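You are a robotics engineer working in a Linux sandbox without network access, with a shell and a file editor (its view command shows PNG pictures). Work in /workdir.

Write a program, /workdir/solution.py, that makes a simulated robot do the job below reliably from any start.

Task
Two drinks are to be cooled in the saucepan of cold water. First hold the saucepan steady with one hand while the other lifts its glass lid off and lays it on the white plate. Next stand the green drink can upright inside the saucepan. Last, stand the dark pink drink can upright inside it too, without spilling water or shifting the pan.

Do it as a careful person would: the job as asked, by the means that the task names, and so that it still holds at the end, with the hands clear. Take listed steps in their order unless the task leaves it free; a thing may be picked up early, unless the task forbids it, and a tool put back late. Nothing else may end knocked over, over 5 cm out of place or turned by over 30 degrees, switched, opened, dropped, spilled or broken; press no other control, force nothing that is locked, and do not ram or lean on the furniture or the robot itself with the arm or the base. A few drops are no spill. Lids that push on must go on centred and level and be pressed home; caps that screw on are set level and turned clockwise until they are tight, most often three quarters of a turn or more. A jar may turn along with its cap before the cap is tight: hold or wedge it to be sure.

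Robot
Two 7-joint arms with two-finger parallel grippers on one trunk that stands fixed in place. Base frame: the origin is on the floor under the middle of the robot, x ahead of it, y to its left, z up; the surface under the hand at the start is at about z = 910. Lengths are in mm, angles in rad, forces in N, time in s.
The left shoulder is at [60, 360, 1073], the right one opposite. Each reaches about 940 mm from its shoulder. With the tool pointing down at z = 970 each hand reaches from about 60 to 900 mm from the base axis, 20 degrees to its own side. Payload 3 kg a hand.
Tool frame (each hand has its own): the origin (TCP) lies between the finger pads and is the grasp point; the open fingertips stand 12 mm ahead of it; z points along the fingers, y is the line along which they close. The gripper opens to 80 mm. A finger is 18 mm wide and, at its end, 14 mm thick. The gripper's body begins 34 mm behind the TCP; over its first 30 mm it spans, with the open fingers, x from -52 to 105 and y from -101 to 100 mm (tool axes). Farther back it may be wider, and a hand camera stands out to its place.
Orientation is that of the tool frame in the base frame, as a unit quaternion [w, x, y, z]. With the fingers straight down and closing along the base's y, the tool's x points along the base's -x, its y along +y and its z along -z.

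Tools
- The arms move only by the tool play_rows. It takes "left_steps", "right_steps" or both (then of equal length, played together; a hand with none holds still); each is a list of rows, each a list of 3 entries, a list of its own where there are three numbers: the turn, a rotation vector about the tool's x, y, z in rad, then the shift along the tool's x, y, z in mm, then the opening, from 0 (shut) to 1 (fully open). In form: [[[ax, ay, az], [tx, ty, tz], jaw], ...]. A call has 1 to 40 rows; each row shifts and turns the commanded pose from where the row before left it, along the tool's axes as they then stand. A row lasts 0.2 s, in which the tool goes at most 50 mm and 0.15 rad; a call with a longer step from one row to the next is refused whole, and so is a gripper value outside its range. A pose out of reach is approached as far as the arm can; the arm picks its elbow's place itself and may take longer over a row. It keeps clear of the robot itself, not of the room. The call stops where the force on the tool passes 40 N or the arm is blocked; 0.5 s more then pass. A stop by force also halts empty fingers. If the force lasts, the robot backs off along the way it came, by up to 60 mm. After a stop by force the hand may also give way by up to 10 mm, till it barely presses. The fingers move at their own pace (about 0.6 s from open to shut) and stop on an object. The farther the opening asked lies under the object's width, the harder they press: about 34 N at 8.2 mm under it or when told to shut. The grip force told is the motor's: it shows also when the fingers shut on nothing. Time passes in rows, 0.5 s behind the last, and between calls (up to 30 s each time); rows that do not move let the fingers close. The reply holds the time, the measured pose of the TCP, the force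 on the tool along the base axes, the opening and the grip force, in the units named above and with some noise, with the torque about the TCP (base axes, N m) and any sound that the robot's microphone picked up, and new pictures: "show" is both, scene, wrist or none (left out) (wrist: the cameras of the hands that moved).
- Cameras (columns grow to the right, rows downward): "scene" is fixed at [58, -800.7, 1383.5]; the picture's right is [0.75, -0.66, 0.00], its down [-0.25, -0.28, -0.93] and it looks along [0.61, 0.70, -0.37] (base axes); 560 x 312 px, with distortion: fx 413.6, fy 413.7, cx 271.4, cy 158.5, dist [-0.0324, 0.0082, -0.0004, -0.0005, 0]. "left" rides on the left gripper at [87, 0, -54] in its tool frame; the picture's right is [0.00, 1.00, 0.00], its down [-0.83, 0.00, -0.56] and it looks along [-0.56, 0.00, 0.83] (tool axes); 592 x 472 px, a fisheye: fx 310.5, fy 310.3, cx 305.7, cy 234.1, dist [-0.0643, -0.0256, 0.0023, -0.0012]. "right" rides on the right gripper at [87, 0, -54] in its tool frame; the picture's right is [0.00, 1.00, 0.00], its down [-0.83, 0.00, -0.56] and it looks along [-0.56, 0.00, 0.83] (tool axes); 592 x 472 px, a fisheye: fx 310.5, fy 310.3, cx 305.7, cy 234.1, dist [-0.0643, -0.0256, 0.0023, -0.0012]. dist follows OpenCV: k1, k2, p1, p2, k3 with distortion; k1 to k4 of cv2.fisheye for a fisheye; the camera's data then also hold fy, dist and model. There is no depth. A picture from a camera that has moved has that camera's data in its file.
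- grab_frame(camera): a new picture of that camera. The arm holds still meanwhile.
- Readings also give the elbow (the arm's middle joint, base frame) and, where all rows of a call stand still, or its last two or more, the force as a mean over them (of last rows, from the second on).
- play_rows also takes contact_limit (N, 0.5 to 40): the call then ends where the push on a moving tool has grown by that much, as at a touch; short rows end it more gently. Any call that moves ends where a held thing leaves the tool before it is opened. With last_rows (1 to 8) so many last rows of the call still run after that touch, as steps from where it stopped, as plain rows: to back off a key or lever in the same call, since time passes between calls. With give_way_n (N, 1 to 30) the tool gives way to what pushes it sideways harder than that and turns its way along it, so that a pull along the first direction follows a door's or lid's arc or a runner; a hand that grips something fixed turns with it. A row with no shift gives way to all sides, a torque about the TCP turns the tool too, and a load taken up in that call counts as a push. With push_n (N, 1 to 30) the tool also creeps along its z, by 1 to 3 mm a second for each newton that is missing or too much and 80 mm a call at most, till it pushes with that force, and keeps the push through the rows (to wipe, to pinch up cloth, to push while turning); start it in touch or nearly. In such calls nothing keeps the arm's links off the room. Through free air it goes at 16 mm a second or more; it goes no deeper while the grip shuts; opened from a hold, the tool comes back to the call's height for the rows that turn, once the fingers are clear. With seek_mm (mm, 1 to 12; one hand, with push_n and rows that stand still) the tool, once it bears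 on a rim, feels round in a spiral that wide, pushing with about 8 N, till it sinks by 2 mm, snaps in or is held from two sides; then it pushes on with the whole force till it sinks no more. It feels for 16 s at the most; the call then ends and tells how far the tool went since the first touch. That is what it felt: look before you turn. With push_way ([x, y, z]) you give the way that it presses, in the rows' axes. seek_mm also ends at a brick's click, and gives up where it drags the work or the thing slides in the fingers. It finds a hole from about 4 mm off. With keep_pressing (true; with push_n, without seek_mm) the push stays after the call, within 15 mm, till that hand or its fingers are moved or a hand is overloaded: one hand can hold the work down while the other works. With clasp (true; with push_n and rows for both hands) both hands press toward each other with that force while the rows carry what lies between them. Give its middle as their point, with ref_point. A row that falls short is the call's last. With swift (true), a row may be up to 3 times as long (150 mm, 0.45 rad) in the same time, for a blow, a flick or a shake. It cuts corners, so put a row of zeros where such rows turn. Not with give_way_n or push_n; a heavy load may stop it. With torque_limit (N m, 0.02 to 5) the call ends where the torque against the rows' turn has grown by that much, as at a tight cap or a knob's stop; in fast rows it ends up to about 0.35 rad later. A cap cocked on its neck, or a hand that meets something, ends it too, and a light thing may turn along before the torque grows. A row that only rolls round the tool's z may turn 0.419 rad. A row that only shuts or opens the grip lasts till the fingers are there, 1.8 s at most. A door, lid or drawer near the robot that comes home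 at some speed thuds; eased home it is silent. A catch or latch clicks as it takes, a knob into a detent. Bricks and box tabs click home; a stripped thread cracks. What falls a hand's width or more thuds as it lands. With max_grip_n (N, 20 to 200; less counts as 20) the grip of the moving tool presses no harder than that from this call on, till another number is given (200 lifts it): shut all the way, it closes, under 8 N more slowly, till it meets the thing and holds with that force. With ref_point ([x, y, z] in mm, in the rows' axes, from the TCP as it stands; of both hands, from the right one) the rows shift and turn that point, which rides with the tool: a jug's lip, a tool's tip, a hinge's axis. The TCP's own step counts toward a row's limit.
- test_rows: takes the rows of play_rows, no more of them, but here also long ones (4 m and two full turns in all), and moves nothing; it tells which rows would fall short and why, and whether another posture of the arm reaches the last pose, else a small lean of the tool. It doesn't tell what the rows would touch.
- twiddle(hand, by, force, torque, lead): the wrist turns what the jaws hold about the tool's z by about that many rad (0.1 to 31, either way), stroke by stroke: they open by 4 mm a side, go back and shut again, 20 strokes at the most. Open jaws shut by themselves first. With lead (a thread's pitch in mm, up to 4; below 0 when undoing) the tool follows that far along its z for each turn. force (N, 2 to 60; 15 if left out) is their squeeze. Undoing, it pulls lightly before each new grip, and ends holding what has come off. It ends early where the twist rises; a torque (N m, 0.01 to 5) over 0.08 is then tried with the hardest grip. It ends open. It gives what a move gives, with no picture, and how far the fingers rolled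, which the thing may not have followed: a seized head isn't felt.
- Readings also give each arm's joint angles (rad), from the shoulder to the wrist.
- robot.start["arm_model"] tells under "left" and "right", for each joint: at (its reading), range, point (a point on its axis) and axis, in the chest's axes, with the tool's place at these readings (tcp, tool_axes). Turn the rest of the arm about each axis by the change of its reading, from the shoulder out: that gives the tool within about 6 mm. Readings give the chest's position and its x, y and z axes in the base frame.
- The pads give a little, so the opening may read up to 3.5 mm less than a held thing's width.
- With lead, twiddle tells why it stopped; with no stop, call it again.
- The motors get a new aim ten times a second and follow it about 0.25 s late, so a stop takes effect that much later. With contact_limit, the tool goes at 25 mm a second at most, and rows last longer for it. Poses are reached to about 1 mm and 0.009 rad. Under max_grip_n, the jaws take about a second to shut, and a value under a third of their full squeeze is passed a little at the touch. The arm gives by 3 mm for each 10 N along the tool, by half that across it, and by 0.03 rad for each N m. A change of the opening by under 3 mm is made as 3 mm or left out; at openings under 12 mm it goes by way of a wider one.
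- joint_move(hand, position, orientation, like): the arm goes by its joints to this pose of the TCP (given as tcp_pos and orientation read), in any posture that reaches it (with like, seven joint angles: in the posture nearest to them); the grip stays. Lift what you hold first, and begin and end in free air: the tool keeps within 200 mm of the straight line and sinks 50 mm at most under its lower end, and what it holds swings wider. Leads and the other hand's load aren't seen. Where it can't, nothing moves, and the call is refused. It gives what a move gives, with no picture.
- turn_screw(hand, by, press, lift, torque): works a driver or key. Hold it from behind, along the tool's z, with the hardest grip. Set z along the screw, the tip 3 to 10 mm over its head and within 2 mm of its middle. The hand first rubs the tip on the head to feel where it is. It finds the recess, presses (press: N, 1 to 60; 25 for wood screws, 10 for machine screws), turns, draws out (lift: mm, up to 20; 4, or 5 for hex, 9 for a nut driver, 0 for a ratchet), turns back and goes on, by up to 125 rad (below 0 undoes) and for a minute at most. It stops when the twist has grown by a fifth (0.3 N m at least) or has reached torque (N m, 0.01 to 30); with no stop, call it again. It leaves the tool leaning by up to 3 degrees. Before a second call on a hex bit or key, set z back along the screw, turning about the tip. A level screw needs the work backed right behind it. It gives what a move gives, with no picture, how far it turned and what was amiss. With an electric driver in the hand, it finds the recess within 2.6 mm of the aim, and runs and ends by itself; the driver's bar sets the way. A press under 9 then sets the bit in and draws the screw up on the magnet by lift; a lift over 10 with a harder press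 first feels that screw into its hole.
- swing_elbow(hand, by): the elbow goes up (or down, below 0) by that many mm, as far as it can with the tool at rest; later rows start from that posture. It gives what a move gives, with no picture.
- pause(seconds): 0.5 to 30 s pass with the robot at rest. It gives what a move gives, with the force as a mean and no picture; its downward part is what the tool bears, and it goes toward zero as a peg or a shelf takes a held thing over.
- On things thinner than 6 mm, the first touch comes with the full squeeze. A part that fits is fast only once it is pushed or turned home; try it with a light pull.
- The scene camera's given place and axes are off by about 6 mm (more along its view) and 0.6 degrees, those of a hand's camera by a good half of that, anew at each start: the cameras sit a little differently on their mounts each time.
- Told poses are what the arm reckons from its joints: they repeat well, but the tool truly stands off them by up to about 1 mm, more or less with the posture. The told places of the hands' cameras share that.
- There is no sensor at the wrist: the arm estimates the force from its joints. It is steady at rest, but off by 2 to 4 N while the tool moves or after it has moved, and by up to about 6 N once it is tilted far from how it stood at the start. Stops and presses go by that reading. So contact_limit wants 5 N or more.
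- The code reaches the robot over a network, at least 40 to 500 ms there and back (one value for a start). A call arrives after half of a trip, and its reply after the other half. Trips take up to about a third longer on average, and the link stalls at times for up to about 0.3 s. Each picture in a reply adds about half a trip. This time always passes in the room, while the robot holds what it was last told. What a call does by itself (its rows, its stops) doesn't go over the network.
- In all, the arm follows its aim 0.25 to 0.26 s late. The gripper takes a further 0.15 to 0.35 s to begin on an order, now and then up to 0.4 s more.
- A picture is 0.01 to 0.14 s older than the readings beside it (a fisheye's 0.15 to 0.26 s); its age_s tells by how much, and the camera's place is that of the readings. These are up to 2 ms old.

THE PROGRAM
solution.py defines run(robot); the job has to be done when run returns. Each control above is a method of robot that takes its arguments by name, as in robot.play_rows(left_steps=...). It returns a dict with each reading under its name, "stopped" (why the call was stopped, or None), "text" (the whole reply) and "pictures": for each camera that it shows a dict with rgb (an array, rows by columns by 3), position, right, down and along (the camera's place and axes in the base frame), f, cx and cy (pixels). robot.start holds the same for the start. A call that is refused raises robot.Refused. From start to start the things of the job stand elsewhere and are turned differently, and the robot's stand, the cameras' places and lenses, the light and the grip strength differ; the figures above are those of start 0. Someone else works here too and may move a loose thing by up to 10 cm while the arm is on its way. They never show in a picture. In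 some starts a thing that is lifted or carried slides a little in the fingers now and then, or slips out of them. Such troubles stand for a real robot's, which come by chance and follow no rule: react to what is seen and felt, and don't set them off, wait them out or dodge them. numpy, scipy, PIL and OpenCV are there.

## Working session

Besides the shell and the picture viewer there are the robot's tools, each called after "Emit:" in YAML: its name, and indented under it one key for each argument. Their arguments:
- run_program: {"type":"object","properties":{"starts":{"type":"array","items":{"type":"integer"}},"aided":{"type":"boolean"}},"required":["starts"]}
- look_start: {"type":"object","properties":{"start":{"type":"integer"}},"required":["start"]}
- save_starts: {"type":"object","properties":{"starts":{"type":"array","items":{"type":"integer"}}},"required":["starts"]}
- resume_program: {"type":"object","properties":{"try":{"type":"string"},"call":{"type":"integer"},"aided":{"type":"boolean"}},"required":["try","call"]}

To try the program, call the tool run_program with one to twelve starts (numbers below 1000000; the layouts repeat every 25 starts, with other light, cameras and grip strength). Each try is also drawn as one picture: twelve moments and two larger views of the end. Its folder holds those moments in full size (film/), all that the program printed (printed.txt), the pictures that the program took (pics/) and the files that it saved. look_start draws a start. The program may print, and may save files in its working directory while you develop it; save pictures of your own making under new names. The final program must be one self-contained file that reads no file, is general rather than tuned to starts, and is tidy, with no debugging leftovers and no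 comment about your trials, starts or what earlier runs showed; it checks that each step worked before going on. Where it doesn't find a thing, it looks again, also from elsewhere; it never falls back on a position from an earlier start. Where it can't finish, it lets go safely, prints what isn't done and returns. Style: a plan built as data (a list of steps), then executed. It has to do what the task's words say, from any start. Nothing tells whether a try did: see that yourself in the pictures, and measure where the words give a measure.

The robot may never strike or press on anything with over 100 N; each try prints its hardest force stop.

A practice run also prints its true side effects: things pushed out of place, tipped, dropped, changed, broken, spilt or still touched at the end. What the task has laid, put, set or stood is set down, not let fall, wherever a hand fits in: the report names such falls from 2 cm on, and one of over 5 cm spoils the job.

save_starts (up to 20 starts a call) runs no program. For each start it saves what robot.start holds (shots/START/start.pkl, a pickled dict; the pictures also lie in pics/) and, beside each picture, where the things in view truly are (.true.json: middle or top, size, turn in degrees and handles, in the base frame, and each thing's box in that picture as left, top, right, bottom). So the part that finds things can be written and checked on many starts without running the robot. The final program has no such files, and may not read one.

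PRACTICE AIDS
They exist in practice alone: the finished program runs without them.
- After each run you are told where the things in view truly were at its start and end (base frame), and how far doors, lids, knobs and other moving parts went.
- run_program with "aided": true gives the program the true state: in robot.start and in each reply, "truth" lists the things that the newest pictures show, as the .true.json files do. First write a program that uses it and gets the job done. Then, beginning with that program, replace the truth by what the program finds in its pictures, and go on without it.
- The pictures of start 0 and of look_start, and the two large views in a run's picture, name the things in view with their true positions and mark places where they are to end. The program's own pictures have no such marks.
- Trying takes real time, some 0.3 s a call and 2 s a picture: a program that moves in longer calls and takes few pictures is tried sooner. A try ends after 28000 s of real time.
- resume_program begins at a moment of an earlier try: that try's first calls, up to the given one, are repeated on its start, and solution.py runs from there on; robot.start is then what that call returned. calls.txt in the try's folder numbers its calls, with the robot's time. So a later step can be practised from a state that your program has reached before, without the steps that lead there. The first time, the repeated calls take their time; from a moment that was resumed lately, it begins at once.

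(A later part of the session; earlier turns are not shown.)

View /workdir/pics/g0.png

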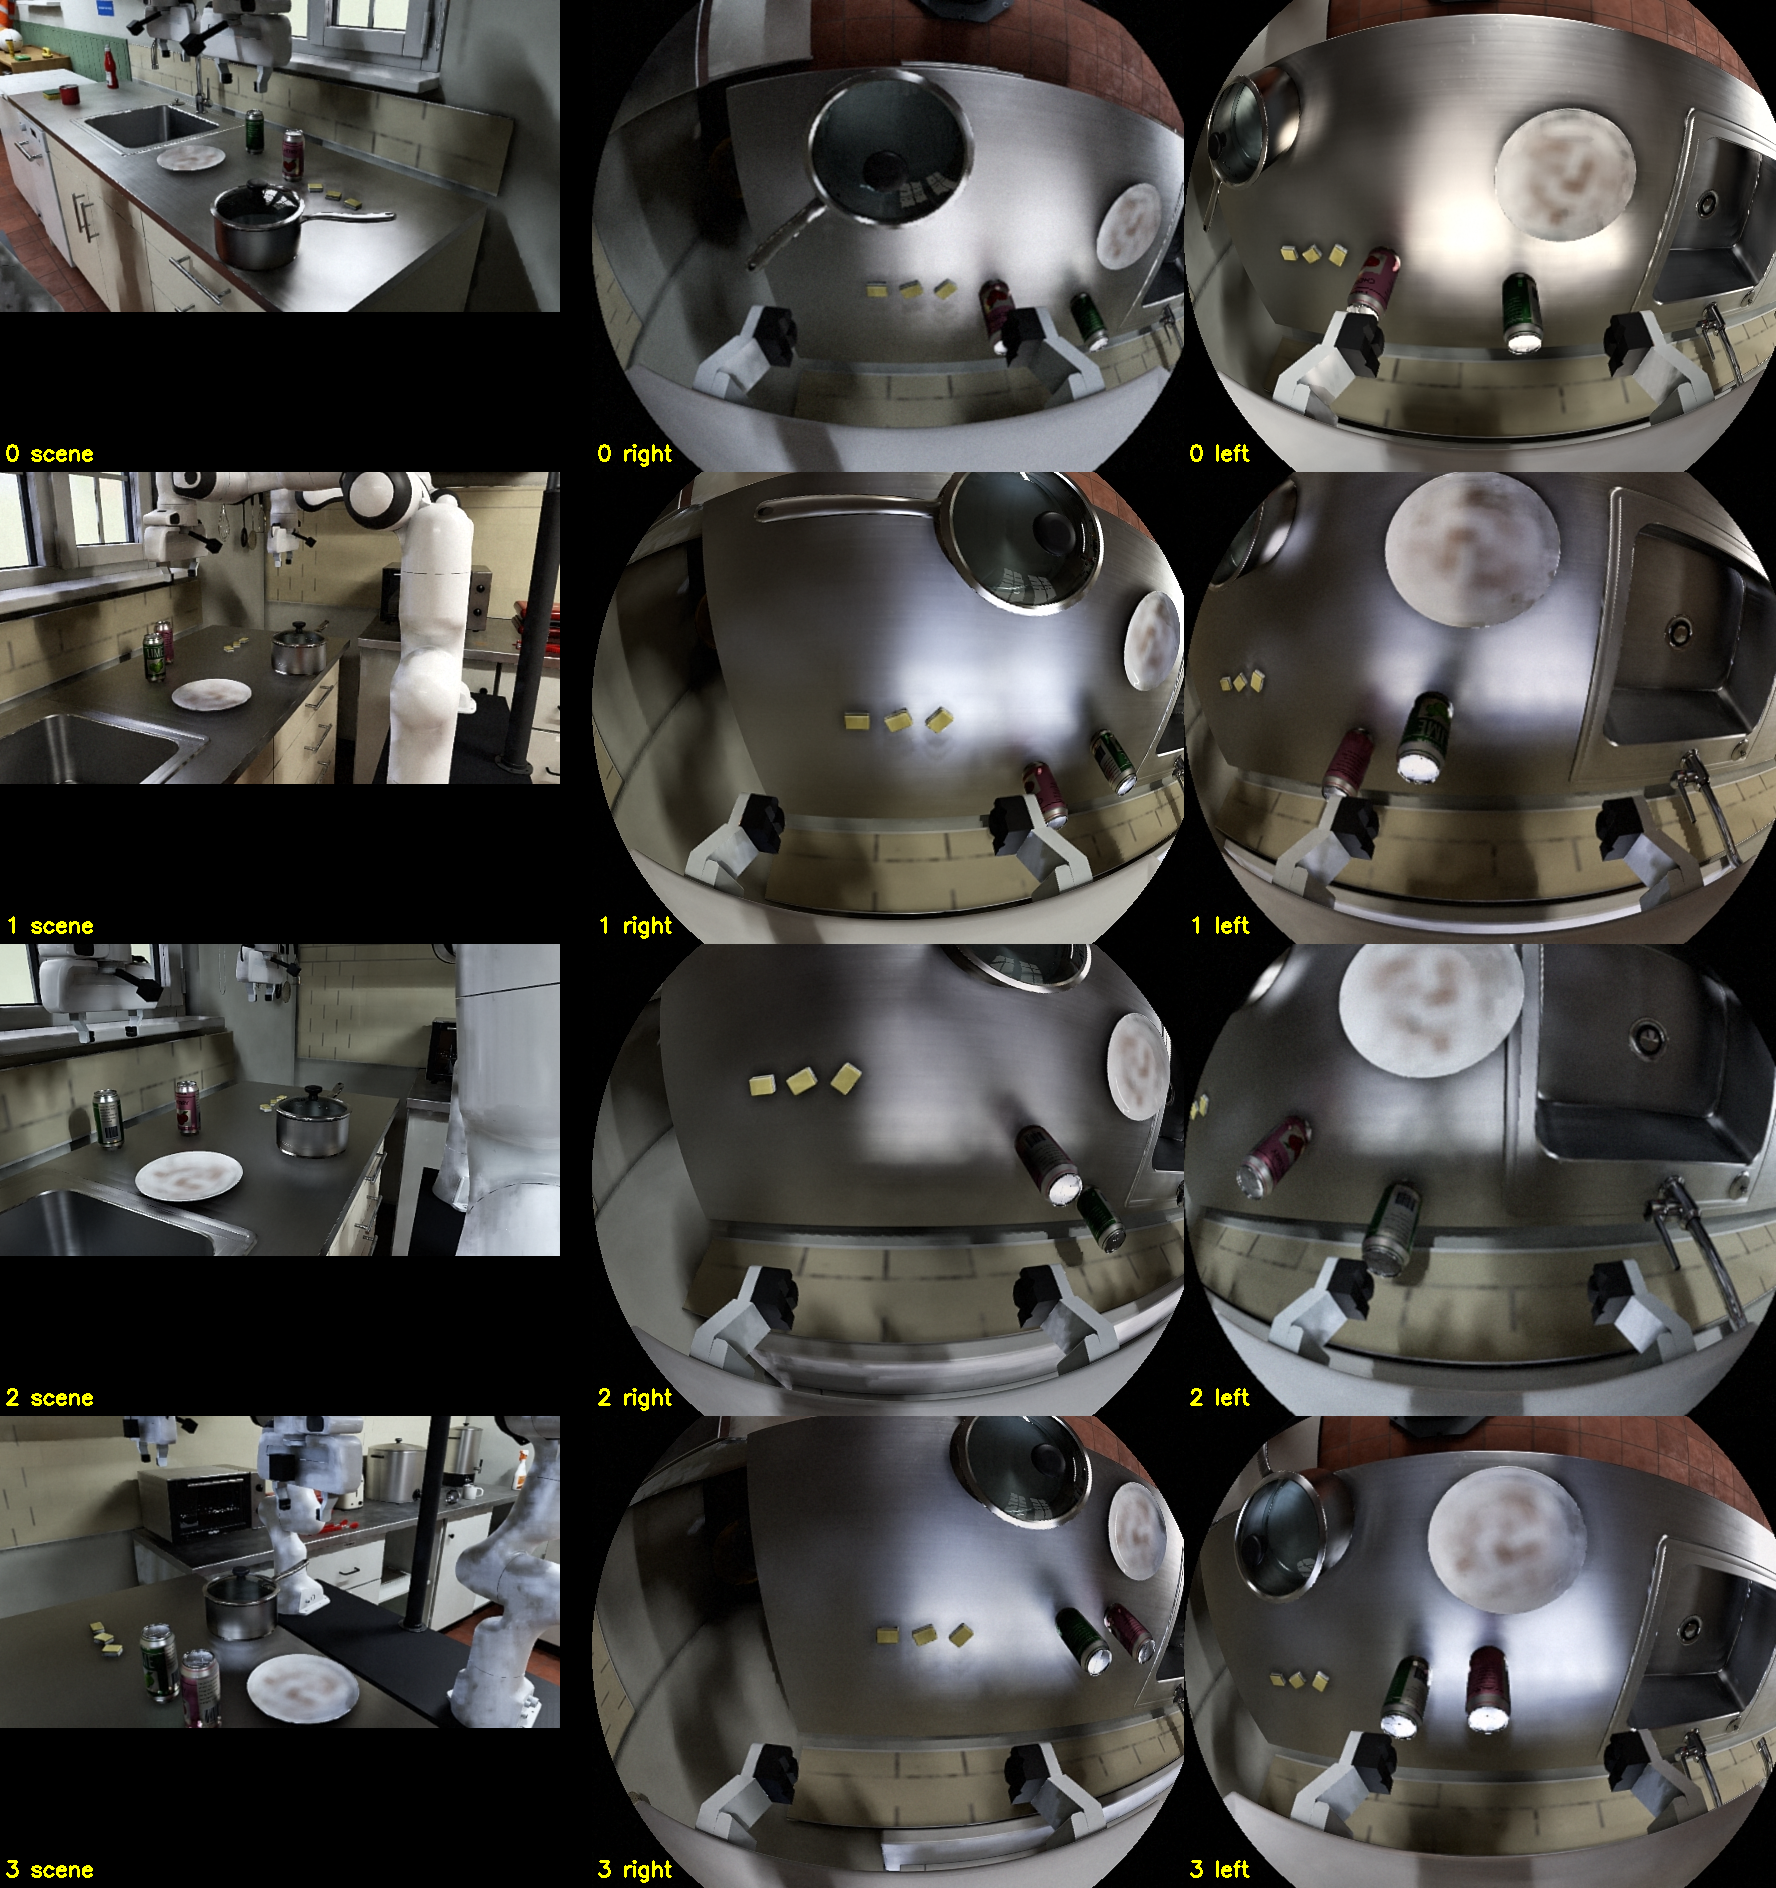

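View /workdir/pics/g1.png

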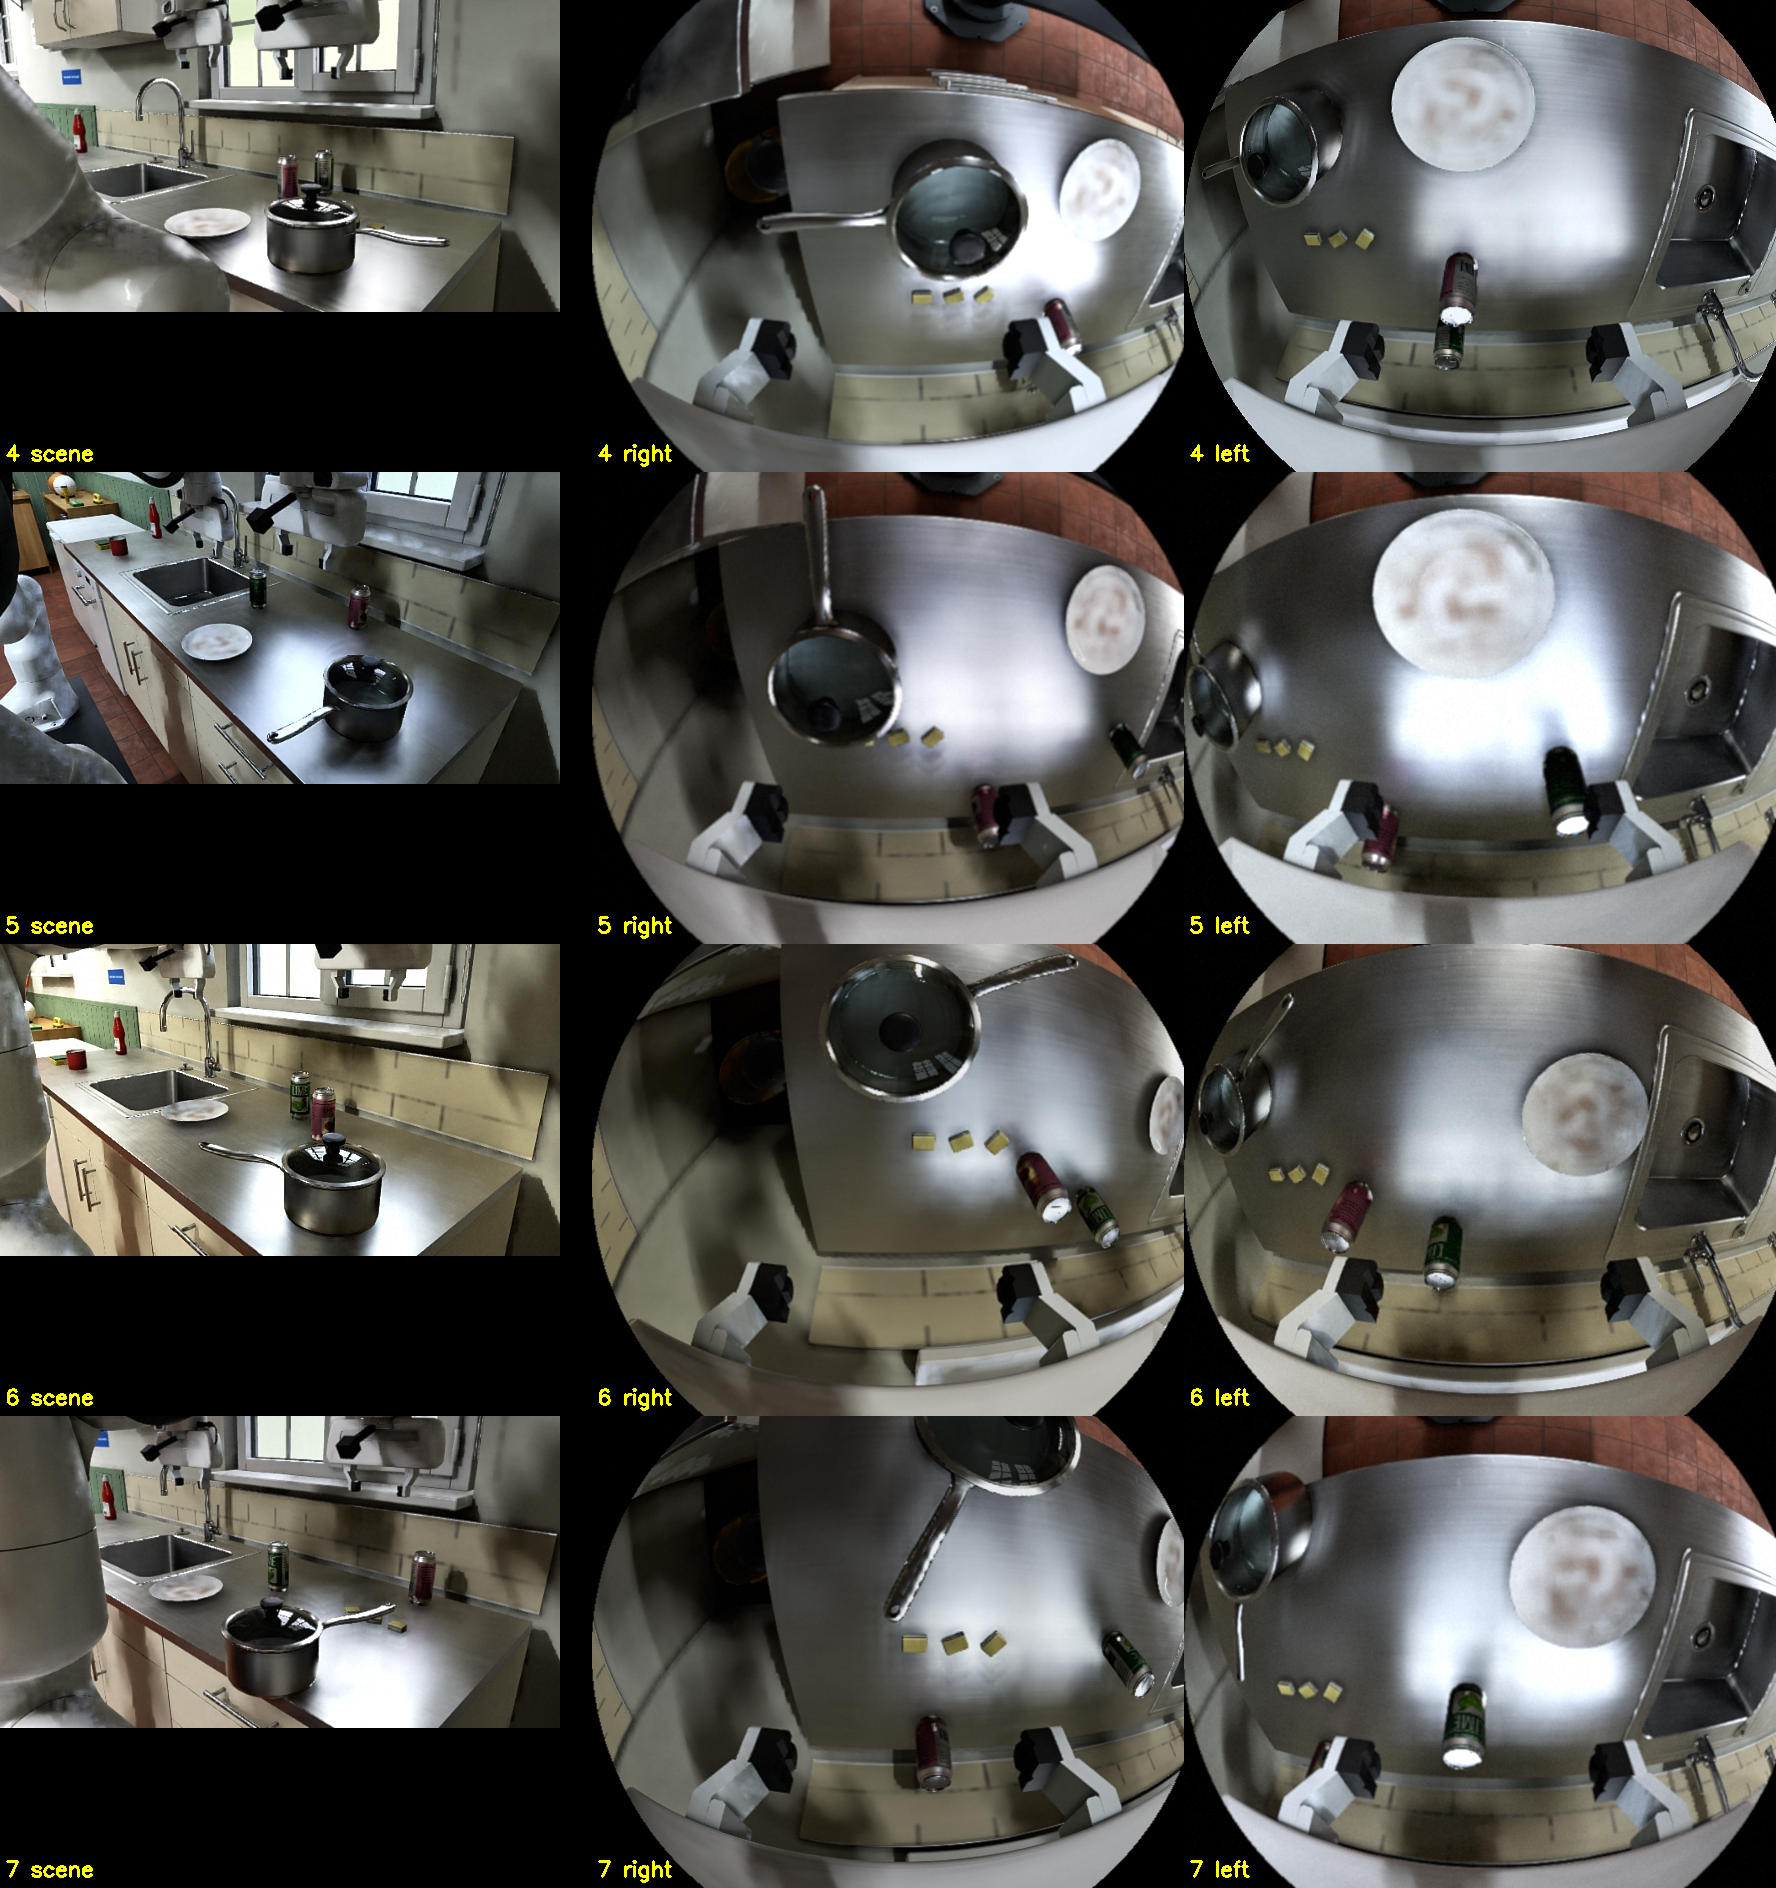

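View /workdir/pics/g3.png

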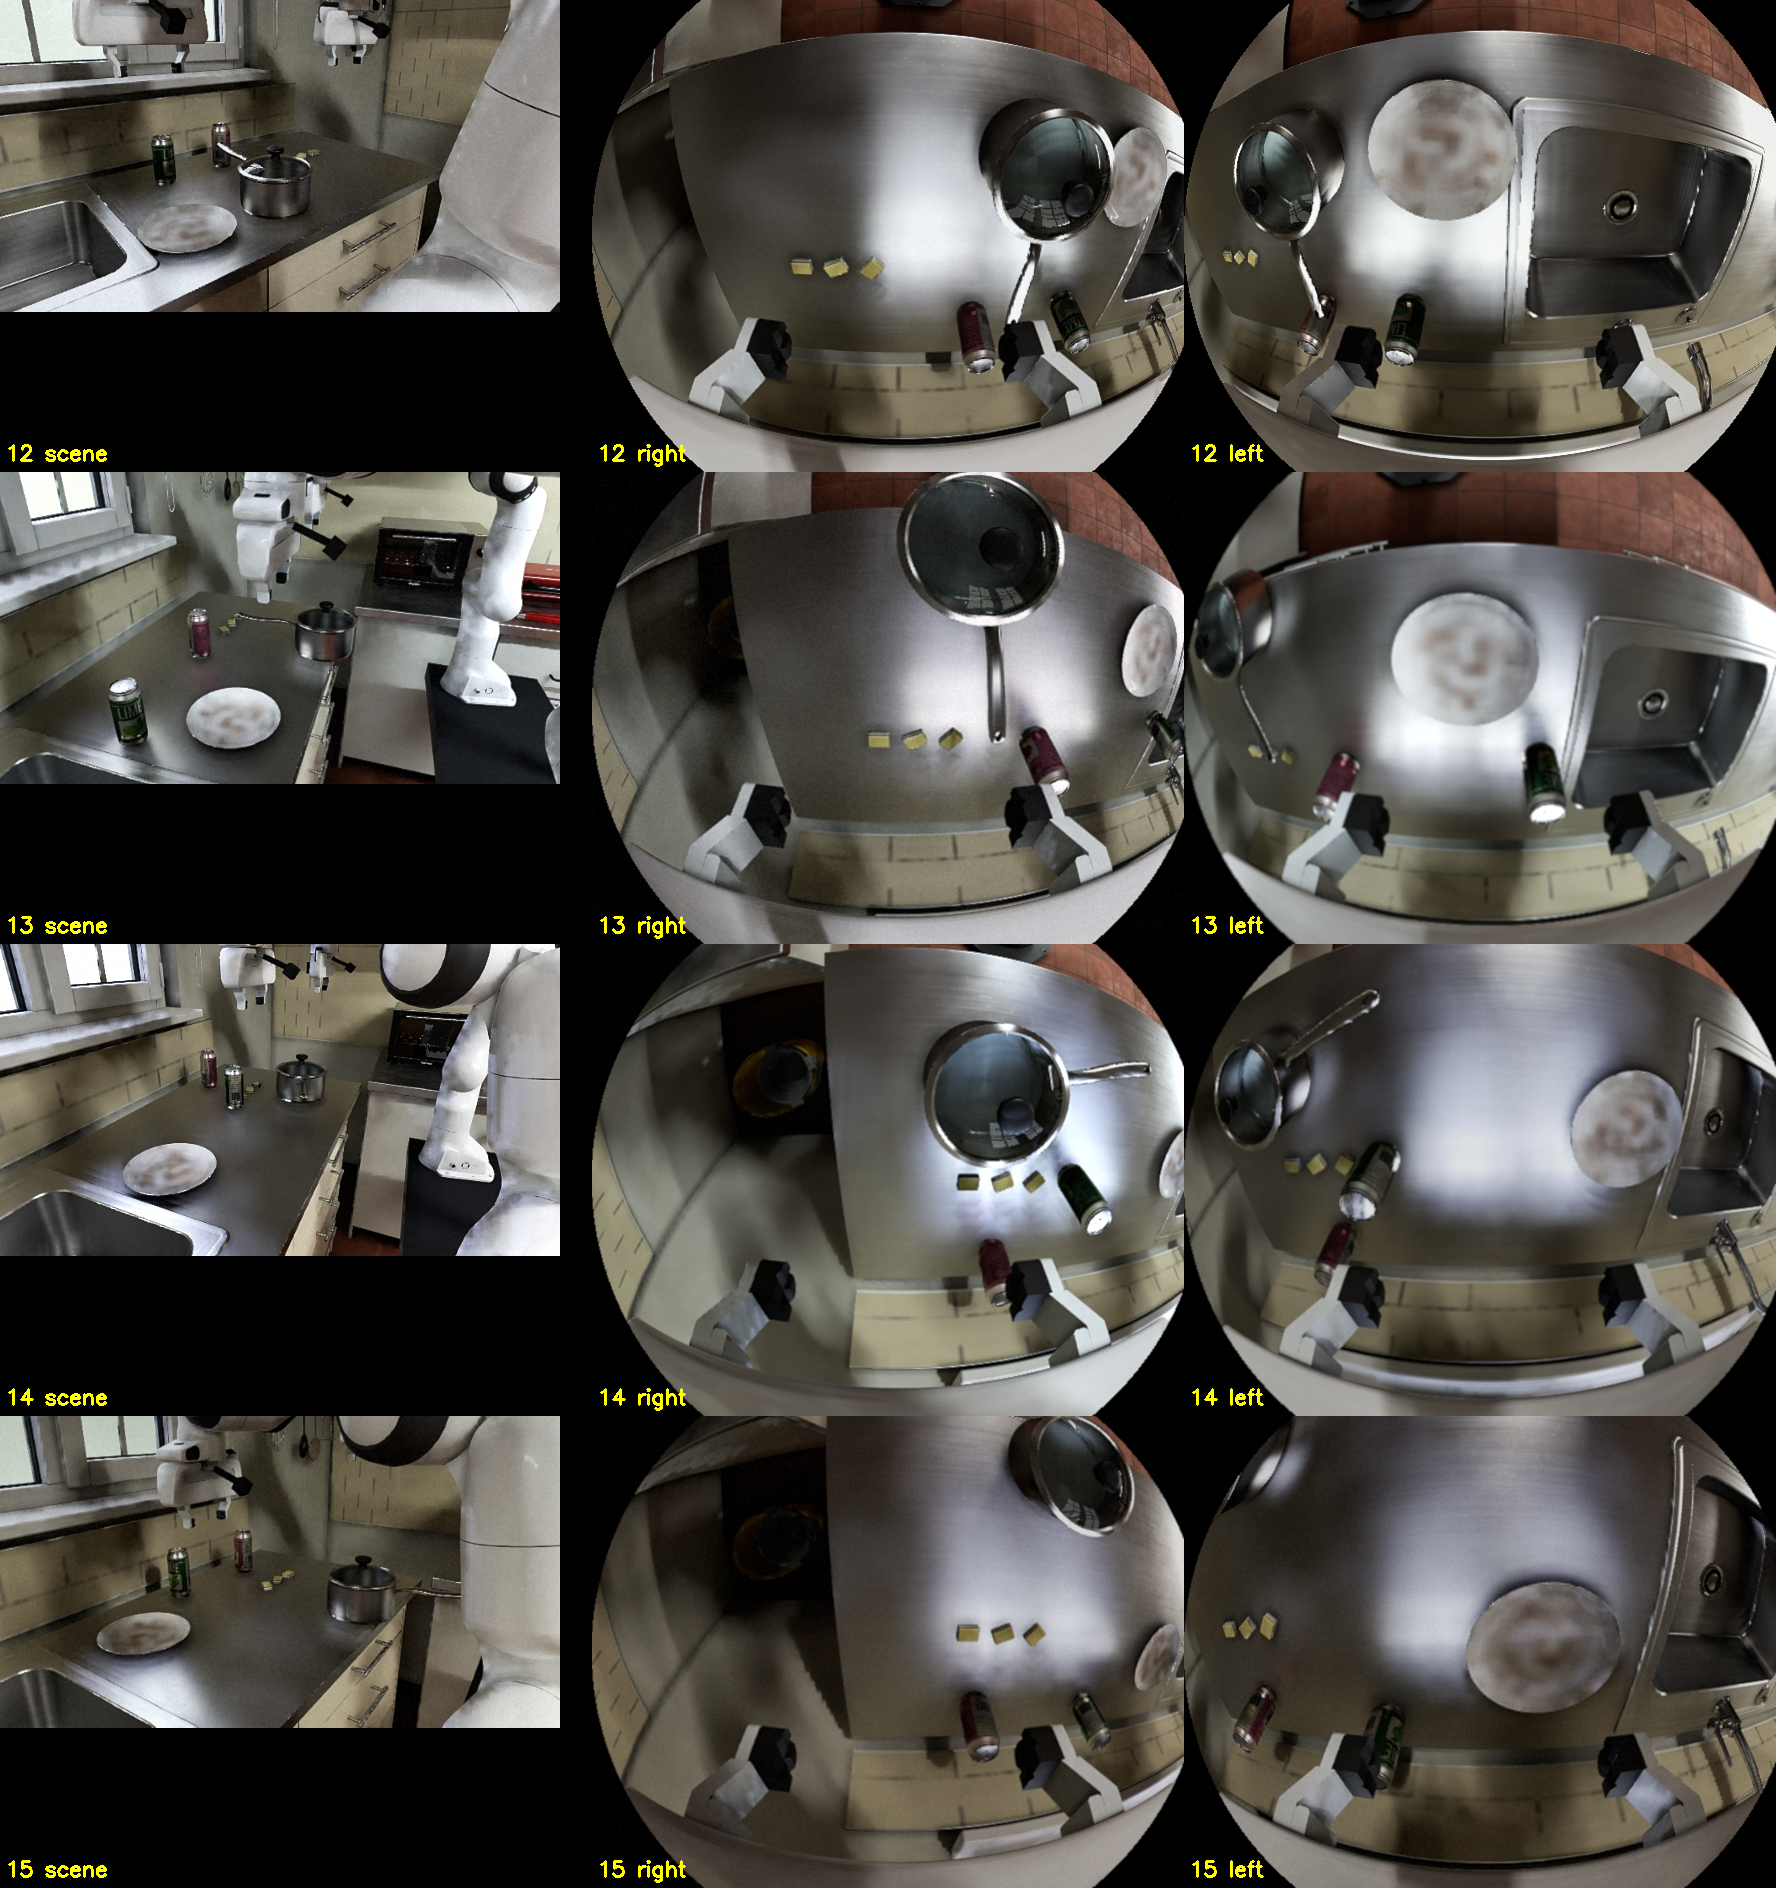

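```bash
cd /workdir; mkdir -p dev; cat > dev/base0.py <<'E'
import numpy as np, pickle, time, os, sys
from scipy.spatial.transform import Rotation as Rot
def rot_of(q): return Rot.from_quat([q[1],q[2],q[3],q[0]]).as_matrix()
def quat_of(R):
    q=Rot.from_matrix(R).as_quat(); return [float(q[3]),float(q[0]),float(q[1]),float(q[2])]
DOWN=np.diag([-1.,1,-1])
def ori(az,tilt,roll=0):
    return Rot.from_euler('ZY',[az,-tilt],degrees=True).as_matrix()@DOWN@Rot.from_euler('z',roll,degrees=True).as_matrix()
class B:
    def __init__(s,robot): s.r=robot; s.last=robot.start; s.n=0
    def pose(s,h): return np.array(s.last[h+'_tcp_pos']),rot_of(s.last[h+'_orientation'])
    def rows(s,h,p,R,jaw=1,step=40,n=None):
        p0,R0=s.pose(h); p=np.array(p,float)
        rv=Rot.from_matrix(R0.T@R).as_rotvec()
        n=n or int(max(1,np.ceil(np.linalg.norm(p-p0)/step),np.ceil(np.linalg.norm(rv)/0.13)))
        out=[];Rc=R0
        for i in range(n):
            out.append([(rv/n).tolist(),(Rc.T@(p-p0)/n).tolist(),jaw]); Rc=Rc@Rot.from_rotvec(rv/n).as_matrix()
        return out
    def go(s,h,p,R,jaw=1,step=40,**k):
        s.last=s.r.play_rows(**{h+'_steps':s.rows(h,p,R,jaw,step)},**k)
        p1,R1=s.pose(h)
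        print('go',h,p,'err',np.round(p1-p,1),round(Rot.from_matrix(R1.T@R).magnitude(),3),s.last['stopped'],s.last[h+'_joint angles'],s.last[h+'_elbow'],s.last[h+'_contact_force'],s.last[h+'_width'],s.last['time_s'])
    def snap(s,c):
        r=s.r.grab_frame(camera=c)
        pickle.dump(dict(r,last={k:v for k,v in s.last.items() if k!='pictures'}),open(f'snap{s.n:02d}.pkl','wb')); s.n+=1
        return r
E
cat dev/base0.py - > solution.py <<'E'
def run(robot):
    b=B(robot)
    print(os.getcwd(), os.cpu_count(), sys.version)
    t=time.process_time(); a=np.random.rand(2000,2000); [np.sin(a) for _ in range(10)]; print('cpu',time.process_time()-t)
    r=robot.test_rows(right_steps=b.rows('right',[926,-21,1025],ori(20,45),n=3)); print(r)
    r=robot.test_rows(right_steps=b.rows('right',[560,97,1246],ori(0,0),n=10)); print(r)
    r=robot.test_rows(right_steps=b.rows('right',[500,-250,1200],ori(0,0),n=1)); print(r)
    b.go('right',[470,-265,1150],ori(0,0)); print(b.last['text'], b.last.keys()); r=b.snap('right'); print(r.keys(), r['text'])
    b.go('right',[590,-370,1080],ori(-52,0)); b.snap('right')
    b.go('right',[480,-480,1120],ori(38,20)); b.snap('right')
    b.go('right',[500,-500,1030],ori(38,45)); b.snap('right'); b.snap('scene')
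    b.go('right',[480,-480,1200],ori(38,20));
    b.go('left',[500,-60,1200],ori(-80,20)); b.snap('left')
    b.go('left',[490,-140,1070],ori(-80,45)); b.snap('left'); b.snap('scene')
    b.go('left',[500,0,1250],ori(0,0))
    b.go('right',[480,-250,1300],ori(80,50)); b.snap('right')
    b.go('left',[500,-50,1250],ori(-90,0)); b.snap('right'); b.snap('scene')
    b.go('left',[500,-50,1250],ori(-90,0),jaw=0.3); b.snap('right')
    b.go('left',[500,250,1250],ori(0,0))
    b.go('right',[760,-300,1180],ori(70,45)); b.snap('right')
    b.go('right',[700,-250,1200],ori(0,35)); b.snap('right')
    b.go('right',[500,-250,1250],ori(0,0))
    r=robot.swing_elbow(hand='right',by=-60); print(r['text']); b.last=r
    b.go('right',[550,-250,1250],ori(0,0))
    b.go('right',[500,-250,1250],ori(0,0))
    r=robot.joint_move(hand='right',position=[500,-250,1250],orientation=quat_of(ori(0,0,180)),like=[0.12,-0.36,0.09,2.0,0.03,1.5,-2.9]); print(r['text']); b.last=r
    b.snap('right')
E
```

```text
(no output)
```

Emit:
run_program:
  starts: [0]
  aided: true

```text
start 0: the program ran to its end; ended at 60 s after 37 calls; force stops 0; side effects: none; picture: runs/002_start0/film.png
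truly, at the start (base frame, mm): saucepan middle [560.0, -330.0, 959.0], turned -52.0 degrees; saucepan lid middle [508.0, -265.0, 1025.0], turned -52.0 degrees; greasy plate middle [642.0, 200.0, 920.0], turned 168.0 degrees; drink can middle [840.0, 143.0, 977.0], turned 81.0 degrees; saucepan top [508.0, -265.0, 915.0], turned -52.0 degrees; drink can middle [787.0, -81.0, 977.0], turned -69.0 degrees; dishwasher tablet middle [780.0, -230.0, 917.0], turned 115.0 degrees; dishwasher tablet middle [780.0, -290.0, 917.0], turned 90.0 degrees; dishwasher tablet middle [780.0, -170.0, 917.0], turned 140.0 degrees
truly, at the end (base frame, mm): saucepan middle [560.0, -330.0, 959.0], turned -52.0 degrees; saucepan lid middle [508.0, -265.0, 1025.0], turned -52.0 degrees; greasy plate middle [642.0, 200.0, 920.0], turned 168.0 degrees; drink can middle [840.0, 143.0, 977.0], turned 81.0 degrees; saucepan top [508.0, -265.0, 915.0], turned -52.0 degrees; drink can middle [787.0, -81.0, 977.0], turned -69.0 degrees; dishwasher tablet middle [780.0, -230.0, 917.0], turned 115.0 degrees; dishwasher tablet middle [780.0, -290.0, 917.0], turned 90.0 degrees; dishwasher tablet middle [780.0, -170.0, 917.0], turned 140.0 degrees
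truly, parts that move: top kitchen sink unit drawer slides from 0 (shut) to 475 (open) mm: 0 at the start, 0 to 0 on the way, 0 at the end
 1372.0] [-2.1, 0.6, -2.1] 24.4 35.5
go left [500, 250, 1250] err [ 0.4  1.  -0.2] 0.007 None [0.223, -0.325, 0.014, 1.96, 0.009, 1.508, 0.237] [37.9, 364.1, 1398.9] [-2.2, -1.8, 0.1] 79.6 39.5
go right [760, -300, 1180] err [ 0.1  0.3 -0.8] 0.01 None [0.412, 0.387, -0.627, 1.487, 1.037, 1.337, -1.655] [246.0, -332.0, 1340.1] [0.5, -0.6, -0.8] 80.1 42.0
go right [700, -250, 1200] err [ 0.   0.7 -0.4] 0.011 None [0.805, -0.035, -0.614, 1.99, -0.237, 0.586, 0.351] [133.8, -352.1, 1391.0] [-1.8, -0.5, -0.6] 80.1 45.6
go right [500, -250, 1250] err [-0.1 -1.2  1. ] 0.008 None [0.899, -0.393, -0.525, 1.957, -0.19, 1.525, 0.408] [58.1, -429.1, 1392.1] [-0.6, -0.9, -0.2] 80.1 48.4
time_s: 50.5
left_tcp_pos: [500.7, 250.2, 1249.4]
left_orientation: [-0.001, 0.001, 1.0, -0.001]
left_contact_force: [-1.0, -0.6, -0.9]
left_wrist_torque: [0.15, -0.17, 0.03]
left_width: 79.6
left_grasp_force: 0.0
left_joint angles: [0.223, -0.323, 0.016, 1.958, 0.009, 1.508, 0.236]
left_elbow: [37.9, 364.1, 1398.9]
right_tcp_pos: [500.6, -251.6, 1250.4]
right_orientation: [0.001, -0.003, 1.0, 0.002]
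right_contact_force: [0.6, -0.7, -1.0]
right_wrist_torque: [0.08, -0.07, 0.04]
right_width: 80.1
right_grasp_force: 0.1
right_joint angles: [1.644, -0.766, -0.935, 1.916, -0.599, 1.712, 0.768]
right_elbow: [140.0, -539.2, 1335.1]
chest position: [0.2, -0.1, 1073.1]
chest axes: [[1.0, 0.0001, -0.0002], [-0.0001, 1.0, 0.0002], [0.0002, -0.0002, 1.0]]
go right [550, -250, 1250] err [-0.8  0.   0.5] 0.009 None [1.777, -0.667, -1.108, 1.765, -0.59, 1.696, 0.686] [166.0, -508.1, 1344.1] [-0.1, -0.9, -0.6] 80.1 51.8
go right [500, -250, 1250] err [ 0.1  0.7 -0.4] 0.008 None [1.637, -0.756, -0.932, 1.92, -0.595, 1.705, 0.775] [137.9, -536.0, 1337.0] [-0.5, -1.0, -0.6] 80.1 53.1
time_s: 59.1
left_tcp_pos: [500.5, 250.4, 1249.4]
left_orientation: [-0.001, 0.001, 1.0, -0.001]
left_contact_force: [-2.2, -0.3, -0.1]
left_wrist_torque: [0.15, -0.34, -0.11]
left_width: 79.6
left_grasp_force: 0.0
left_joint angles: [0.223, -0.323, 0.016, 1.958, 0.009, 1.508, 0.236]
left_elbow: [37.9, 364.1, 1398.9]
right_tcp_pos: [499.7, -249.9, 1249.7]
right_orientation: [-0.001, 1.0, 0.001, 0.001]
right_contact_force: [-1.2, -1.6, -1.0]
right_wrist_torque: [0.25, -0.1, -0.02]
right_width: 80.1
right_grasp_force: 0.1
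right_joint angles: [0.162, -0.328, 0.068, 1.963, 0.023, 1.504, -2.918]
right_elbow: [35.0, -358.1, 1399.0]
chest position: [-0.0, 0.1, 1073.1]
chest axes: [[1.0, 0.0, 0.0], [0.0, 1.0, 0.0], [0.0, 0.0, 1.0]]
```

Emit:
save_starts:
  starts: [20,21,22,23,24,25,26,27,28,29,30,31,32,33,34,35,36,37,38,39]

```text
shots/20: start.pkl, pics/000_scene.true.json, pics/000_right.true.json, pics/000_left.true.json
shots/21: start.pkl, pics/000_scene.true.json, pics/000_right.true.json, pics/000_left.true.json
shots/22: start.pkl, pics/000_scene.true.json, pics/000_right.true.json, pics/000_left.true.json
shots/23: start.pkl, pics/000_scene.true.json, pics/000_right.true.json, pics/000_left.true.json
shots/24: start.pkl, pics/000_scene.true.json, pics/000_right.true.json, pics/000_left.true.json
shots/25: start.pkl, pics/000_scene.true.json, pics/000_right.true.json, pics/000_left.true.json
shots/26: start.pkl, pics/000_scene.true.json, pics/000_right.true.json, pics/000_left.true.json
shots/27: start.pkl, pics/000_scene.true.json, pics/000_right.true.json, pics/000_left.true.json
shots/28: start.pkl, pics/000_scene.true.json, pics/000_right.true.json, pics/000_left.true.json
shots/29: start.pkl, pics/000_scene.true.json, pics/000_right.true.json, pics/000_left.true.json
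shots/30: start.pkl, pics/000_scene.true.json, pics/000_right.true.json, pics/000_left.true.json
shots/31: start.pkl, pics/000_scene.true.json, pics/000_right.true.json, pics/000_left.true.json
shots/32: start.pkl, pics/000_scene.true.json, pics/000_right.true.json, pics/000_left.true.json
shots/33: start.pkl, pics/000_scene.true.json, pics/000_right.true.json, pics/000_left.true.json
shots/34: start.pkl, pics/000_scene.true.json, pics/000_right.true.json, pics/000_left.true.json
shots/35: start.pkl, pics/000_scene.true.json, pics/000_right.true.json, pics/000_left.true.json
shots/36: start.pkl, pics/000_scene.true.json, pics/000_right.true.json, pics/000_left.true.json
shots/37: start.pkl, pics/000_scene.true.json, pics/000_right.true.json, pics/000_left.true.json
shots/38: start.pkl, pics/000_scene.true.json, pics/000_right.true.json, pics/000_left.true.json
shots/39: start.pkl, pics/000_scene.true.json, pics/000_right.true.json, pics/000_left.true.json
```

```bash
cd /workdir; ls runs/002_start0 runs/002_start0/*/; head -c 7000 runs/002_start0/printed.txt | grep -v '^\(left\|right\|chest\)[_ ]'
```

```text
runs/002_start0:
calls.txt
film
film.png
pics
printed.txt
snap00.pkl
snap01.pkl
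snap02.pkl
snap03.pkl
snap04.pkl
snap05.pkl
snap06.pkl
snap07.pkl
snap08.pkl
snap09.pkl
snap10.pkl
snap11.pkl
snap12.pkl
snap13.pkl
snap14.pkl
solution.py

runs/002_start0/film/:
00_0s.png
01_6s.png
02_12s.png
03_13s.png
04_19s.png
05_22s.png
06_34s.png
07_40s.png
08_46s.png
09_52s.png
10_59s.png
11_60s.png

runs/002_start0/pics/:
000_left.json
000_left.png
000_right.json
000_right.png
000_scene.json
000_scene.png
005_right.json
005_right.png
008_right.json
008_right.png
010_right.json
010_right.png
013_right.json
013_right.png
014_scene.json
014_scene.png
018_left.json
018_left.png
020_left.json
020_left.png
021_scene.json
021_scene.png
025_right.json
025_right.png
027_right.json
027_right.png
028_scene.json
028_scene.png
030_right.json
030_right.png
034_right.json
034_right.png
037_right.json
037_right.png
045_right.json
045_right.png
/workdir/runs/002_start0 2 3.13.15 (main, Aug  5 2026, 12:25:43) [GCC 15.3.0]
cpu 0.571070119
{'stopped': None, 'text': 'right hand would fall short: row 3 (row 3: the arm is stretched; short by 3.0 mm and 0.0 rad; no clear posture reaches the last pose from here)', 'right hand would fall short': 'row 3 (row 3: the arm is stretched; short by 3.0 mm and 0.0 rad; no clear posture reaches the last pose from here)', 'truth': [{'name': 'saucepan', 'centre': [560.0, -330.0, 959.0], 'size': [344.0, 178.0, 97.0], 'yaw': -52.0, 'tilt': 0, 'foot_top_z': [910.0, 1007.0], 'handles': [[627.0, -416.0, 995.0]]}, {'name': 'saucepan lid', 'centre': [508.0, -265.0, 1025.0], 'size': [180.0, 180.0, 58.0], 'yaw': -52.0, 'tilt': 0, 'foot_top_z': [996.0, 1055.0], 'handles': [[508.0, -265.0, 1049.0]]}, {'name': 'greasy plate', 'centre': [642.0, 200.0, 920.0], 'size': [200.0, 197.0, 20.0], 'yaw': 168.0, 'tilt': 0, 'foot_top_z': [910.0, 930.0]}, {'name': 'drink can',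 'centre': [840.0, 143.0, 977.0], 'size': [58.0, 58.0, 134.0], 'yaw': 81.0, 'tilt': 0, 'foot_top_z': [910.0, 1044.0]}, {'name': 'saucepan', 'top': [508.0, -265.0, 915.0], 'size': [122.0, 122.0], 'yaw': -52.0}, {'name': 'drink can', 'centre': [787.0, -81.0, 977.0], 'size': [58.0, 58.0, 134.0], 'yaw': -69.0, 'tilt': 0, 'foot_top_z': [910.0, 1044.0]}, {'name': 'dishwasher tablet', 'centre': [780.0, -230.0, 917.0], 'size': [36.0, 26.0, 15.0], 'yaw': 115.0, 'tilt': 0, 'foot_top_z': [910.0, 925.0]}, {'name': 'dishwasher tablet', 'centre': [780.0, -290.0, 917.0], 'size': [36.0, 26.0, 15.0], 'yaw': 90.0, 'tilt': 0, 'foot_top_z': [910.0, 925.0]}, {'name': 'dishwasher tablet', 'centre': [780.0, -170.0, 917.0], 'size': [36.0, 26.0, 15.0], 'yaw': 140.0, 'tilt': 0, 'foot_top_z': [910.0, 925.0]}], 'pictures': {}}
{'stopped': None, 'text': 'right hand would fall short: row 8, 9, 10 (row 8: the arm would meet the other arm; short by 24.0 mm and 0.0 rad; no clear posture reaches the last pose from here)', 'right hand would fall short': 'row 8, 9, 10 (row 8: the arm would meet the other arm; short by 24.0 mm and 0.0 rad; no clear posture reaches the last pose from here)', 'truth': [{'name': 'saucepan', 'centre': [560.0, -330.0, 959.0], 'size': [344.0, 178.0, 97.0], 'yaw': -52.0, 'tilt': 0, 'foot_top_z': [910.0, 1007.0], 'handles': [[627.0, -416.0, 995.0]]}, {'name': 'saucepan lid', 'centre': [508.0, -265.0, 1025.0], 'size': [180.0, 180.0, 58.0], 'yaw': -52.0, 'tilt': 0, 'foot_top_z': [996.0, 1055.0], 'handles': [[508.0, -265.0, 1049.0]]}, {'name': 'greasy plate', 'centre': [642.0, 200.0, 920.0], 'size': [200.0, 197.0, 20.0], 'yaw': 168.0, 'tilt': 0, 'foot_top_z': [910.0, 930.0]}, {'name': 'drink can', 'centre': [840.0, 143.0, 977.0], 'size': [58.0, 58.0, 134.0], 'yaw': 81.0, 'tilt': 0, 'foot_top_z':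 [910.0, 1044.0]}, {'name': 'saucepan', 'top': [508.0, -265.0, 915.0], 'size': [122.0, 122.0], 'yaw': -52.0}, {'name': 'drink can', 'centre': [787.0, -81.0, 977.0], 'size': [58.0, 58.0, 134.0], 'yaw': -69.0, 'tilt': 0, 'foot_top_z': [910.0, 1044.0]}, {'name': 'dishwasher tablet', 'centre': [780.0, -230.0, 917.0], 'size': [36.0, 26.0, 15.0], 'yaw': 115.0, 'tilt': 0, 'foot_top_z': [910.0, 925.0]}, {'name': 'dishwasher tablet', 'centre': [780.0, -290.0, 917.0], 'size': [36.0, 26.0, 15.0], 'yaw': 90.0, 'tilt': 0, 'foot_top_z': [910.0, 925.0]}, {'name': 'dishwasher tablet', 'centre': [780.0, -170.0, 917.0], 'size': [36.0, 26.0, 15.0], 'yaw': 140.0, 'tilt': 0, 'foot_top_z': [910.0, 925.0]}], 'pictures': {}}
{'stopped': None, 'text': 'every row is in reach', 'every row is in reach': '', 'truth': [{'name': 'saucepan', 'centre': [560.0, -330.0, 959.0], 'size': [344.0, 178.0, 97.0], 'yaw': -52.0, 'tilt': 0, 'foot_top_z': [910.0, 1007.0], 'handles': [[627.0, -416.0, 995.0]]}, {'name': 'saucepan lid', 'centre': [508.0, -265.0, 1025.0], 'size': [180.0, 180.0, 58.0], 'yaw': -52.0, 'tilt': 0, 'foot_top_z': [996.0, 1055.0], 'handles': [[508.0, -265.0, 1049.0]]}, {'name': 'greasy plate', 'centre': [642.0, 200.0, 920.0], 'size': [200.0, 197.0, 20.0], 'yaw': 168.0, 'tilt': 0, 'foot_top_z': [910.0, 930.0]}, {'name': 'drink can', 'centre': [840.0, 143.0, 977.0], 'size': [58.0, 58.0, 134.0], 'yaw': 81.0, 'tilt': 0, 'foot_top_z': [910.0, 1044.0]}, {'name': 'saucepan', 'top': [508.0, -265.0, 915.0], 'size': [122.0, 122.0], 'yaw': -52.0}, {'name': 'drink can', 'centre': [787.0, -81.0, 977.0], 'size': [58.0, 58.0, 134.0], 'yaw': -69.0, 'tilt': 0, 'foot_top_z': [910.0, 1044.0]}, {'name': 'dishwasher tablet', 'centre': [780.0, -230.0, 917.0], 'size': [36.0, 26.0, 15.0], 'yaw': 115.0, 'tilt': 0, 'foot_top_z':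 [910.0, 925.0]}, {'name': 'dishwasher tablet', 'centre': [780.0, -290.0, 917.0], 'size': [36.0, 26.0, 15.0], 'yaw': 90.0, 'tilt': 0, 'foot_top_z': [910.0, 925.0]}, {'name': 'dishwasher tablet', 'centre': [780.0, -170.0, 917.0], 'size': [36.0, 26.0, 15.0], 'yaw': 140.0, 'tilt': 0, 'foot_top_z': [910.0, 925.0]}], 'pictures': {}}
go right [470, -265, 1150] err [-0.7  0.2 -0.6] 0.002 None [0.127, -0.436, 0.087, 2.314, 0.038, 1.264, 0.194] [-0.1, -360.0, 1394.0] [0.3, -0.4, 0.0] 80.1 3.1
time_s: 3.1
dict_keys(['stopped', 'text', 'taken', 'truth', 'pictures']) taken
go right [590, -370, 1080] err [ 0.2 -0.9  1.4] 0.008 None [-0.072, -0.058, 0.051, 2.11, 0.003, 1.087, 0.89] [124.1, -360.1, 1392.8] [-0.6, 0.2, 0.0] 80.1 6.0
go right [480, -480, 1120] err [ 1.   0.1 -0.5] 0.01 None [0.07, -0.513, -0.407, 2.489, 0.119, 0.932, -1.042] [-27.1, -399.2, 1385.1] [1.9, 0.8, -1.4] 80.1 10.1
go right [500, -500, 1030] err [-0.4 -1.3 -0.2] 0.004 None [0.45, -0.473, -0.897, 2.651, 0.688, 0.529, -1.676] [-0.1, -460.9, 1378.0] [0.7, -0.1, 0.4] 80.1 12.4
go right [480, -480, 1200] err [-0.7  1.4  0.1] 0.01 None [0.049, -0.548, -0.354, 2.314, 0.101, 1.14, -0.967] [-36.9, -392.9, 1382.9] [0.0, 
```

```bash
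cd /workdir; cat > dev/mont.py <<'E'
import sys,cv2,numpy as np
def mont(files,cols=3,scale=1,out='/workdir/pics/m.png'):
    ims=[]
    for f in files:
        im=cv2.imread(f) if isinstance(f,str) else f
        im=cv2.resize(im,None,fx=scale,fy=scale,interpolation=cv2.INTER_CUBIC if scale>1 else cv2.INTER_AREA)
        if isinstance(f,str): cv2.putText(im,f.split('/')[-1],(5,15),0,0.5,(0,255,255),1)
        ims.append(im)
    H=max(i.shape[0] for i in ims);W=max(i.shape[1] for i in ims)
    rows=(len(ims)+cols-1)//cols
    c=np.zeros((rows*H,cols*W,3),np.uint8)
    for k,i in enumerate(ims): c[k//cols*H:k//cols*H+i.shape[0],k%cols*W:k%cols*W+i.shape[1]]=i
    cv2.imwrite(out,c)
if __name__=='__main__': mont(sys.argv[3:],int(sys.argv[1]),float(sys.argv[2]))
E
grep '^go' runs/002_start0/printed.txt | tail -n +5 | head -7; cd runs/002_start0/pics; python3 /workdir/dev/mont.py 3 1 005_right.png 008_right.png 010_right.png 013_right.png 020_left.png 021_scene.png 025_right.png 027_right.png 028_scene.png 030_right.png 034_right.png 037_right.png
```

```text
go right [480, -480, 1200] err [-0.7  1.4  0.1] 0.01 None [0.049, -0.548, -0.354, 2.314, 0.101, 1.14, -0.967] [-36.9, -392.9, 1382.9] [0.0, -0.8, -0.5] 80.1 15.7
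go left [500, -60, 1200] err [ 0.2 -0.6  0.2] 0.005 None [0.525, -0.021, 0.178, 1.848, 0.257, 1.054, -0.794] [116.8, 309.9, 1390.9] [-1.0, 0.8, -2.2] 80.1 19.1
go left [490, -140, 1070] err [0.2 1.3 0. ] 0.005 None [0.564, 0.143, 0.298, 2.087, 1.026, 0.396, -1.414] [151.0, 274.1, 1373.8] [-1.3, 1.0, -1.7] 80.1 21.4
go left [500, 0, 1250] err [-0.2 -1.1  0.9] 0.005 None [0.51, 0.042, 0.183, 1.555, -0.009, 1.548, 0.695] [135.0, 301.2, 1385.0] [-1.1, 0.7, -2.1] 80.1 26.1
go right [480, -250, 1300] err [-0.7 -0.7  1.1] 0.006 None [0.513, -0.593, -0.433, 2.211, 0.625, 1.251, -1.419] [-23.0, -447.1, 1376.9] [1.1, -2.4, -1.3] 80.1 28.5
go left [500, -50, 1250] err [ 0.5  0.4 -0.1] 0.005 None [0.497, 0.159, 0.283, 1.414, -0.04, 1.576, -0.791] [162.0, 278.9, 1373.0] [-0.9, 0.1, -0.8] 80.1 32.6
go left [500, -50, 1250] err [-0.3 -0.3  0.2] 0.005 None [0.501, 0.159, 0.283, 1.412, -0.049, 1.576, -0.787] [160.9, 278.2, 1372.0] [-2.1, 0.6, -2.1] 24.4 35.5
```

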